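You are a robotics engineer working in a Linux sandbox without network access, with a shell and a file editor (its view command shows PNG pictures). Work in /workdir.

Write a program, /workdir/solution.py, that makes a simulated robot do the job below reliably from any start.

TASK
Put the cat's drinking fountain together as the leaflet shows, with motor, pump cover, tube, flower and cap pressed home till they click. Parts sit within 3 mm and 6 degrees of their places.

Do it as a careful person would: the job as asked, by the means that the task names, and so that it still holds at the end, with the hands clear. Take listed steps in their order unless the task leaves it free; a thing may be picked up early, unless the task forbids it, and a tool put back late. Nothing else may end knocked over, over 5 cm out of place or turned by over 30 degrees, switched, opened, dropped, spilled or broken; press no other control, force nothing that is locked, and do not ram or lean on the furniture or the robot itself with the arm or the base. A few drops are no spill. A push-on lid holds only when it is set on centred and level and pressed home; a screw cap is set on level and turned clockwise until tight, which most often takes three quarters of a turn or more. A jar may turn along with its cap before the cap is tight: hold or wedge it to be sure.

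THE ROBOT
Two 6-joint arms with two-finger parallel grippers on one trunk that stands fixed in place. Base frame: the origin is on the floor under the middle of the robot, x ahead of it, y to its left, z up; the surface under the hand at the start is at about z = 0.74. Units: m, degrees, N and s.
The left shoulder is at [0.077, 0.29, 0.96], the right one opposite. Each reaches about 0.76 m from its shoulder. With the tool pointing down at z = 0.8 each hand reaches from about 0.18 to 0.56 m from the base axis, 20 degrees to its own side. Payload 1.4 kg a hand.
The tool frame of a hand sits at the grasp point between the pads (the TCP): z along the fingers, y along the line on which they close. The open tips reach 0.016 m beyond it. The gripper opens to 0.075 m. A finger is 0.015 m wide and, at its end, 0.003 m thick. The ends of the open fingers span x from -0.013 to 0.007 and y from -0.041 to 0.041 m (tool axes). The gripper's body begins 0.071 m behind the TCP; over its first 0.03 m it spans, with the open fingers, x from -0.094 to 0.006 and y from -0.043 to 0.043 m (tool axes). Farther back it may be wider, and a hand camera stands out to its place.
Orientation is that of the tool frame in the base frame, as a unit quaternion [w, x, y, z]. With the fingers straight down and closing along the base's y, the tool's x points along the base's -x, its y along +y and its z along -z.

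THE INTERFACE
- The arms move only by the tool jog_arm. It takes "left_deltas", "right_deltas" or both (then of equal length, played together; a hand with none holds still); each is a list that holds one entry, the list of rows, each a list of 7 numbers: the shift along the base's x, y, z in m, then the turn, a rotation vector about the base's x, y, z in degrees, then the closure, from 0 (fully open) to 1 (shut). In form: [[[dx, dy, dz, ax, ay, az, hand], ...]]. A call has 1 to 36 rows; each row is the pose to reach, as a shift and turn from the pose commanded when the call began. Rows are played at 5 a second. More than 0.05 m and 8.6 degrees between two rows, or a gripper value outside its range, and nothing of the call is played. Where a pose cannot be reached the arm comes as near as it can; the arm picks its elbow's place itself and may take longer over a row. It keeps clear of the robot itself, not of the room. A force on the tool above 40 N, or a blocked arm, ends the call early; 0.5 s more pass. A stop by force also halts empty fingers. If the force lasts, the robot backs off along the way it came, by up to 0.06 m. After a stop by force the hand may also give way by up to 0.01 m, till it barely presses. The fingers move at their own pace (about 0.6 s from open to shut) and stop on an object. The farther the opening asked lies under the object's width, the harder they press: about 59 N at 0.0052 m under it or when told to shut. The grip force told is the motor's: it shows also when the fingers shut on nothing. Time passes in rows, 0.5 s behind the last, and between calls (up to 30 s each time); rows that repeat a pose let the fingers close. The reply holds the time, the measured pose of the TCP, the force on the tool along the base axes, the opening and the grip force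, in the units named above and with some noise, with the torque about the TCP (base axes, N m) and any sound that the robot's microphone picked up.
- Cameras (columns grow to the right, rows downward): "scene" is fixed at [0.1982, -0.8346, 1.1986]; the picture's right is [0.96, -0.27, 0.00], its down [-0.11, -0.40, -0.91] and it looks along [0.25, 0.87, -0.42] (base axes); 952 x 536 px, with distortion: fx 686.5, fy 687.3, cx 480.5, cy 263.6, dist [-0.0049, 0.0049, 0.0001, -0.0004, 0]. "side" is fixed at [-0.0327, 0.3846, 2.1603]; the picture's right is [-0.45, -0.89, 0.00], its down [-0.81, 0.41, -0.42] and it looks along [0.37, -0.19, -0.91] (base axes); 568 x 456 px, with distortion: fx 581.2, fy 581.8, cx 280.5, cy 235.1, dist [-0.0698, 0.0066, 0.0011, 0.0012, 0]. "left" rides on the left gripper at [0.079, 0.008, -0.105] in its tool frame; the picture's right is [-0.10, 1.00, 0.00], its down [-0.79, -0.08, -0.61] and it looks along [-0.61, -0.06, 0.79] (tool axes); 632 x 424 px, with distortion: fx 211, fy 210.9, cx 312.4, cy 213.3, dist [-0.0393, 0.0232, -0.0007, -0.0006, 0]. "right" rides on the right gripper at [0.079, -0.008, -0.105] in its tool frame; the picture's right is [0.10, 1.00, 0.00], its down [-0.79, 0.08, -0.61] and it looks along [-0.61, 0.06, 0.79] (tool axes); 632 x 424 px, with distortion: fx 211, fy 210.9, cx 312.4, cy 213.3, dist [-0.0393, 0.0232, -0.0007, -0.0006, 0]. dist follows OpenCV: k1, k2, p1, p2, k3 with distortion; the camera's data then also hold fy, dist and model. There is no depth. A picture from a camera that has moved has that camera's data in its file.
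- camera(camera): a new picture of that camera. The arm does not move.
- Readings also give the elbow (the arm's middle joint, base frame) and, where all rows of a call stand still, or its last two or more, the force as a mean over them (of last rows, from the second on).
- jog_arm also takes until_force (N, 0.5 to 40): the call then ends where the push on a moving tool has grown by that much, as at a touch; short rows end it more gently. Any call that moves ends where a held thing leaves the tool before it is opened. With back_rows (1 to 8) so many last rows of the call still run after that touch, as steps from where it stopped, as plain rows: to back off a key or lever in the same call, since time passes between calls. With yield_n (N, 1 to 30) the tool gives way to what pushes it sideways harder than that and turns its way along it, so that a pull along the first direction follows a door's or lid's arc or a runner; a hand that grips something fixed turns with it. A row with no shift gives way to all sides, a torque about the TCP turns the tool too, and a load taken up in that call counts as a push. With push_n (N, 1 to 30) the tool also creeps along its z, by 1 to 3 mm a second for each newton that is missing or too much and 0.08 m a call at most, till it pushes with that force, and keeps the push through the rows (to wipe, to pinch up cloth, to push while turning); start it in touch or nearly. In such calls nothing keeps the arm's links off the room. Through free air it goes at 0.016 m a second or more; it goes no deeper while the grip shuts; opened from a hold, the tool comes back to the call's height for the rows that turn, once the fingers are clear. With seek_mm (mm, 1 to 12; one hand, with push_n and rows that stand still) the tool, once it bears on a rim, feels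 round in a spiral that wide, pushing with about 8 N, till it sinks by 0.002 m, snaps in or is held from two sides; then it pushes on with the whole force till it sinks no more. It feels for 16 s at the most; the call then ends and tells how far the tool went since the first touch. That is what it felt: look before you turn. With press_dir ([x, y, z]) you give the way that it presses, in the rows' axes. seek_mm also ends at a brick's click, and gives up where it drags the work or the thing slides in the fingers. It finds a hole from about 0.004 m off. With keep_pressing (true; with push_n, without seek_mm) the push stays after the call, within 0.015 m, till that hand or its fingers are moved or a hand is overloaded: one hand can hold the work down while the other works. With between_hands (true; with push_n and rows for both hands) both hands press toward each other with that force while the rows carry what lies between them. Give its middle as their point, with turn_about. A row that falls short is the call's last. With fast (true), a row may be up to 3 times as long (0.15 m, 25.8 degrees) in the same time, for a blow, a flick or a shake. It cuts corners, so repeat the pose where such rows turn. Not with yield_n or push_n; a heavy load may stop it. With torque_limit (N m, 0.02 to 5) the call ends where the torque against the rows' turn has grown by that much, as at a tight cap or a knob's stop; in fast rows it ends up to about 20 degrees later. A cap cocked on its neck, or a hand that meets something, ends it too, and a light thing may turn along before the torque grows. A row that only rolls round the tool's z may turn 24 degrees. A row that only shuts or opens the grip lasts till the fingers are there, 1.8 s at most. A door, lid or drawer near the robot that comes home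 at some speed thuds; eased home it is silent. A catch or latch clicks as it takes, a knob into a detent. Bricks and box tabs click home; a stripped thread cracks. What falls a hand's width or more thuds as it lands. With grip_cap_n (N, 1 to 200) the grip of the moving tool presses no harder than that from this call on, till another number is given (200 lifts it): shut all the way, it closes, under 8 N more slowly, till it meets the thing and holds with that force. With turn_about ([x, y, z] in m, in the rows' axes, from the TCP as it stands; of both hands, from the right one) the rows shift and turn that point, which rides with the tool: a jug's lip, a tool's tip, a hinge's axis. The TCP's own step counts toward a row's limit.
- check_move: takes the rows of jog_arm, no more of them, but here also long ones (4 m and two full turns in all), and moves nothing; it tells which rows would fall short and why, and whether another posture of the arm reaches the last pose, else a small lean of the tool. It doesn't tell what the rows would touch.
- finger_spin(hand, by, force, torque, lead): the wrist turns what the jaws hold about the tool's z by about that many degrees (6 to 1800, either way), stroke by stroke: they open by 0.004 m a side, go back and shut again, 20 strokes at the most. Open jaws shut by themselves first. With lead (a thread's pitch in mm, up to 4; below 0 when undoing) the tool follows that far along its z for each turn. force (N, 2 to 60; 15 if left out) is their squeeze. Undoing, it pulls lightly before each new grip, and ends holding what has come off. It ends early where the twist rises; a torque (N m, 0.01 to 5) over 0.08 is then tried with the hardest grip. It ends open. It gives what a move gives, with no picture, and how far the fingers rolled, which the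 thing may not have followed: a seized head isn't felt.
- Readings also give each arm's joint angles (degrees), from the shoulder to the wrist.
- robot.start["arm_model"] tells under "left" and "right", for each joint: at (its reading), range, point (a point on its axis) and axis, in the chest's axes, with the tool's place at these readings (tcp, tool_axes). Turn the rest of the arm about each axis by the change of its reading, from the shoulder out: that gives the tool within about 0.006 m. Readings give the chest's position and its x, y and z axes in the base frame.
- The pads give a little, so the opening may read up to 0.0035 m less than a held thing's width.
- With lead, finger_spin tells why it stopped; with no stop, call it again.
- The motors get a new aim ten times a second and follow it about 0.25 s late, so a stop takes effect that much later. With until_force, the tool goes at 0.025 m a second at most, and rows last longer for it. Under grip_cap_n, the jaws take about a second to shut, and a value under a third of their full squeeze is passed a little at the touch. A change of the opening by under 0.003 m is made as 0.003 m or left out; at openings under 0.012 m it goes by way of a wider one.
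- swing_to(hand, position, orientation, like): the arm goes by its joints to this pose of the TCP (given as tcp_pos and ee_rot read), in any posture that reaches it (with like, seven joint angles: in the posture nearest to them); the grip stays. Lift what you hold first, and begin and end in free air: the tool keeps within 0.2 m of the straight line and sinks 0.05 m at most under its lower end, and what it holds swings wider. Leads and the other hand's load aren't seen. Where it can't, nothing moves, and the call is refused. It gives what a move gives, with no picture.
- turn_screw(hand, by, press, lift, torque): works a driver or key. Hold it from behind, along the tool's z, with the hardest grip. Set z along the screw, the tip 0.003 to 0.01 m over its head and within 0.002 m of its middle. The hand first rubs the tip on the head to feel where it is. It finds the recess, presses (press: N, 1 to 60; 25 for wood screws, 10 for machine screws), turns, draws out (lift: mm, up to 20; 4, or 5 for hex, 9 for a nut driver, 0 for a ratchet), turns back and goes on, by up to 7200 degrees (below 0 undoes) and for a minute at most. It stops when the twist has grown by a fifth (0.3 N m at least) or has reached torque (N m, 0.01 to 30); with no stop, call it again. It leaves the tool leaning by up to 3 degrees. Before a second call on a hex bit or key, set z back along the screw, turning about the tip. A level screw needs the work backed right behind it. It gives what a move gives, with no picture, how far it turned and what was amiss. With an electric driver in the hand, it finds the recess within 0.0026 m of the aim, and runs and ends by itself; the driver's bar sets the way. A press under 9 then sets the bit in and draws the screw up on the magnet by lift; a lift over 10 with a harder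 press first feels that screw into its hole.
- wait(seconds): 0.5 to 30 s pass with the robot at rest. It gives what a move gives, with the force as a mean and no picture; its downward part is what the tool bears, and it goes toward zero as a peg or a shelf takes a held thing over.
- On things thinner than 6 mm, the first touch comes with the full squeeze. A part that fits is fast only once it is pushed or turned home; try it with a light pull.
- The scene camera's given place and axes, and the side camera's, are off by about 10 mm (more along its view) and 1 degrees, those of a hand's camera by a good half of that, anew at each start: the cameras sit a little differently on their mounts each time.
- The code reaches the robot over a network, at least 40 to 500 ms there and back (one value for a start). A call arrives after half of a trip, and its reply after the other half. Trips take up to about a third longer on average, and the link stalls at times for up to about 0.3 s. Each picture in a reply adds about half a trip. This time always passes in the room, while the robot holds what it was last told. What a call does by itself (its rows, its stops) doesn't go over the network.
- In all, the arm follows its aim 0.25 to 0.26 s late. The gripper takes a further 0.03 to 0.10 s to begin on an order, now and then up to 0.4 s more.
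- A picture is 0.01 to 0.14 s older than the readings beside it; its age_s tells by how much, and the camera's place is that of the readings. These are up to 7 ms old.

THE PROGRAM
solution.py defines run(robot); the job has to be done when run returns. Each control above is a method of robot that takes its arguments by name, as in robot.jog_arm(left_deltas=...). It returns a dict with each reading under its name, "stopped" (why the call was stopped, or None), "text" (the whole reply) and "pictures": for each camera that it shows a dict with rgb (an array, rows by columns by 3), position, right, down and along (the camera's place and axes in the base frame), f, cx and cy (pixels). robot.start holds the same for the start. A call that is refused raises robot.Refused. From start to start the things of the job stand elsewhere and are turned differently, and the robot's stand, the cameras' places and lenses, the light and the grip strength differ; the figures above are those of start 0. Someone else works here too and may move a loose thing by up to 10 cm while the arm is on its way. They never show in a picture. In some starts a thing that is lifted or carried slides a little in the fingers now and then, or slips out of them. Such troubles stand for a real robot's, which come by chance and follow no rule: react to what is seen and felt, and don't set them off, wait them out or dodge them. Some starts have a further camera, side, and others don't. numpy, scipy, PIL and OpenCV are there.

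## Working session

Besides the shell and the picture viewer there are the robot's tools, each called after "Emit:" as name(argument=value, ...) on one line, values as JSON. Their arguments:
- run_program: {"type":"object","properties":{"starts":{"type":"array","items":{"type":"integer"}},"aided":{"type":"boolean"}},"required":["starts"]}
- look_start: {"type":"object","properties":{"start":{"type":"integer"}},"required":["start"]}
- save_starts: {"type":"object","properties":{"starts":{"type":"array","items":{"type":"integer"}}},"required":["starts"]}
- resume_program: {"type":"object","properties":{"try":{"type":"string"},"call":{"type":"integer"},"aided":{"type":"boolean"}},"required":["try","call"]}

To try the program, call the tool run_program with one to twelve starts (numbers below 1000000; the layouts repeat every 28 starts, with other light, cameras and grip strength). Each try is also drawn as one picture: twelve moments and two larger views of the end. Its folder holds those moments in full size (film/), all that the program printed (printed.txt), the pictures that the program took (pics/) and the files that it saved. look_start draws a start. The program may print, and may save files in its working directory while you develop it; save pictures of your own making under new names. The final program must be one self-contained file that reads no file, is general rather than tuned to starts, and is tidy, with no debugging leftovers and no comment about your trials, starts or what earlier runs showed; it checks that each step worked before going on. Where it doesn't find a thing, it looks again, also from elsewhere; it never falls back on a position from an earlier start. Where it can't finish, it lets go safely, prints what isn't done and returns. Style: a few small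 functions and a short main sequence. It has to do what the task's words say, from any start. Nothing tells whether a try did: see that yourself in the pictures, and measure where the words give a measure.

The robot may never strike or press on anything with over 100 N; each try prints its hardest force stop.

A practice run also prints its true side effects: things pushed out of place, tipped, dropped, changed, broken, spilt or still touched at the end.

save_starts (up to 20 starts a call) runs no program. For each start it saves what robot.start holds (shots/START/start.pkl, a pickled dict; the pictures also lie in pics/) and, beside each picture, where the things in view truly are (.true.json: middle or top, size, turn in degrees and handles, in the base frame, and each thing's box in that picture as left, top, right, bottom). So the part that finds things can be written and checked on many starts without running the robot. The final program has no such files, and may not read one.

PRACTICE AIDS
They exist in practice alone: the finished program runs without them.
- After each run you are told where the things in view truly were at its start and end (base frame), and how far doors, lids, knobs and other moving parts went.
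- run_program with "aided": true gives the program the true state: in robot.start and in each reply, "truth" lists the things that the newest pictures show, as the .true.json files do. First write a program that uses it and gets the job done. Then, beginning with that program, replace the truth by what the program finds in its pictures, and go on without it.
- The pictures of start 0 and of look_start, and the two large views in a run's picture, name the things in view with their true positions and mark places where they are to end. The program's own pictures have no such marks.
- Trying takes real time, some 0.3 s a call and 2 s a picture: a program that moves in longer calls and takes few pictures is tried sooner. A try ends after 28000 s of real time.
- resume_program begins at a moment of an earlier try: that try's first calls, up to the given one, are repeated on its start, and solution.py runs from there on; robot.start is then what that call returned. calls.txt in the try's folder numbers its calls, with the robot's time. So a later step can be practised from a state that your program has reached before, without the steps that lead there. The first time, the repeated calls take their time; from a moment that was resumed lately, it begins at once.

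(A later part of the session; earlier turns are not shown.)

View /workdir/v/b.png

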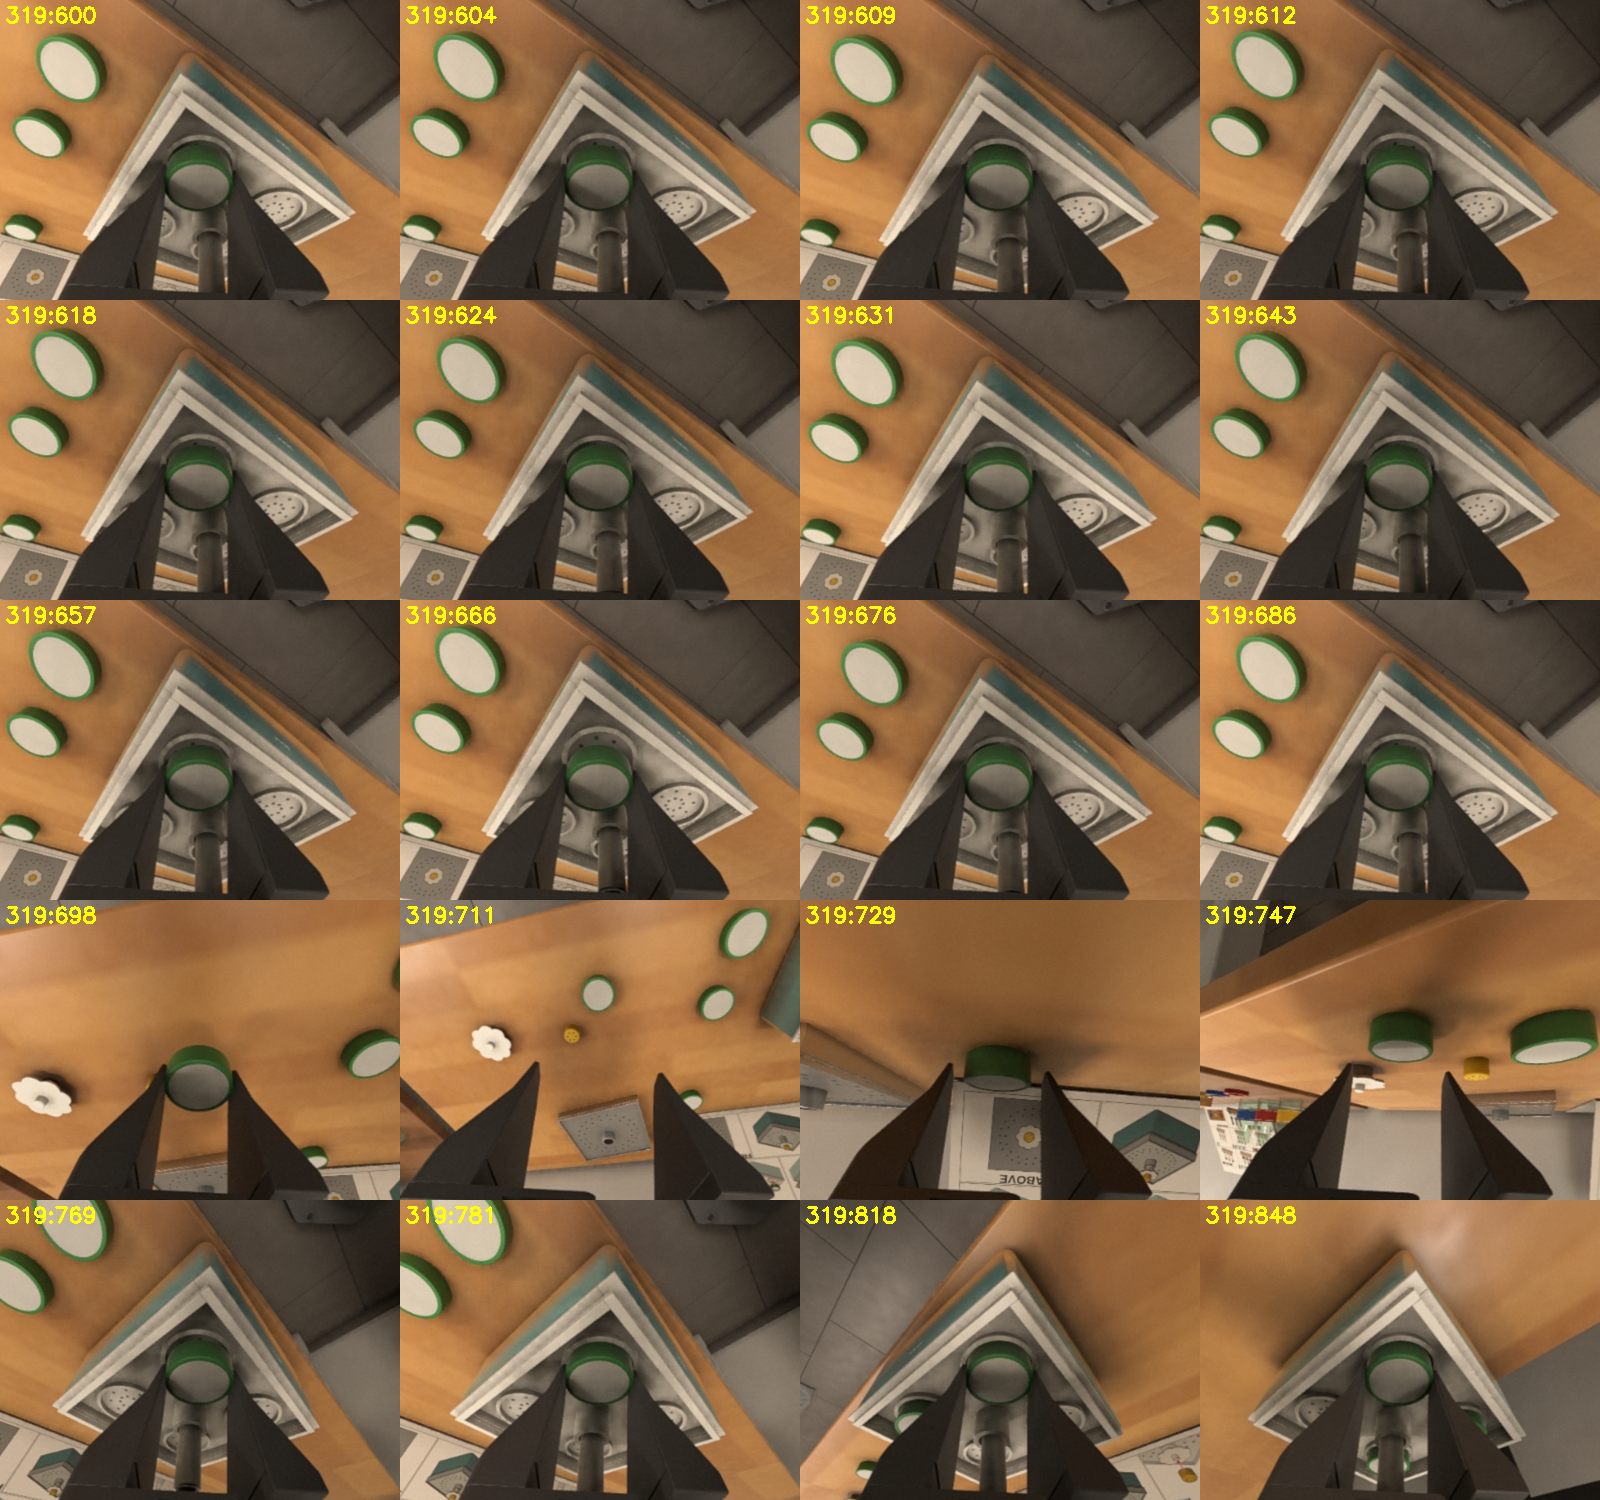

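View /workdir/v/a.png

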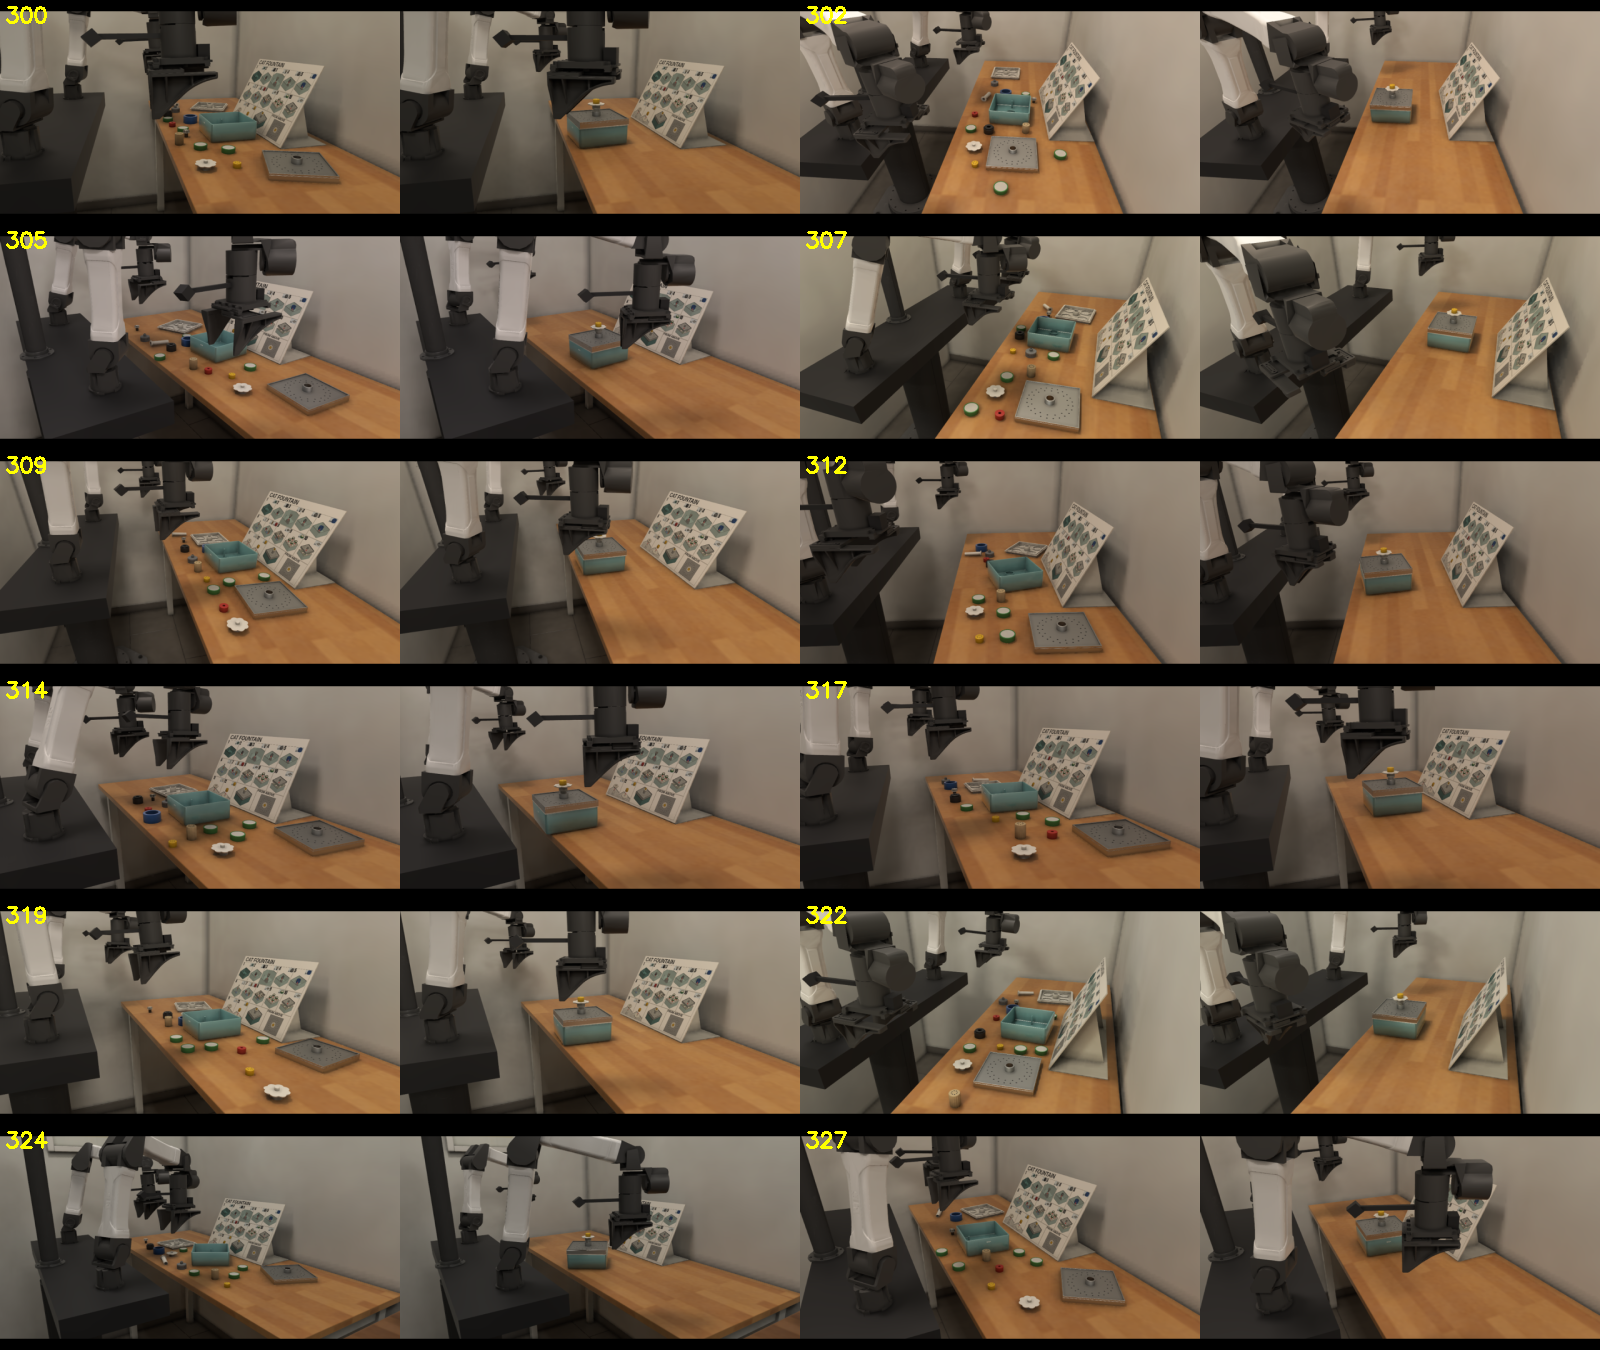

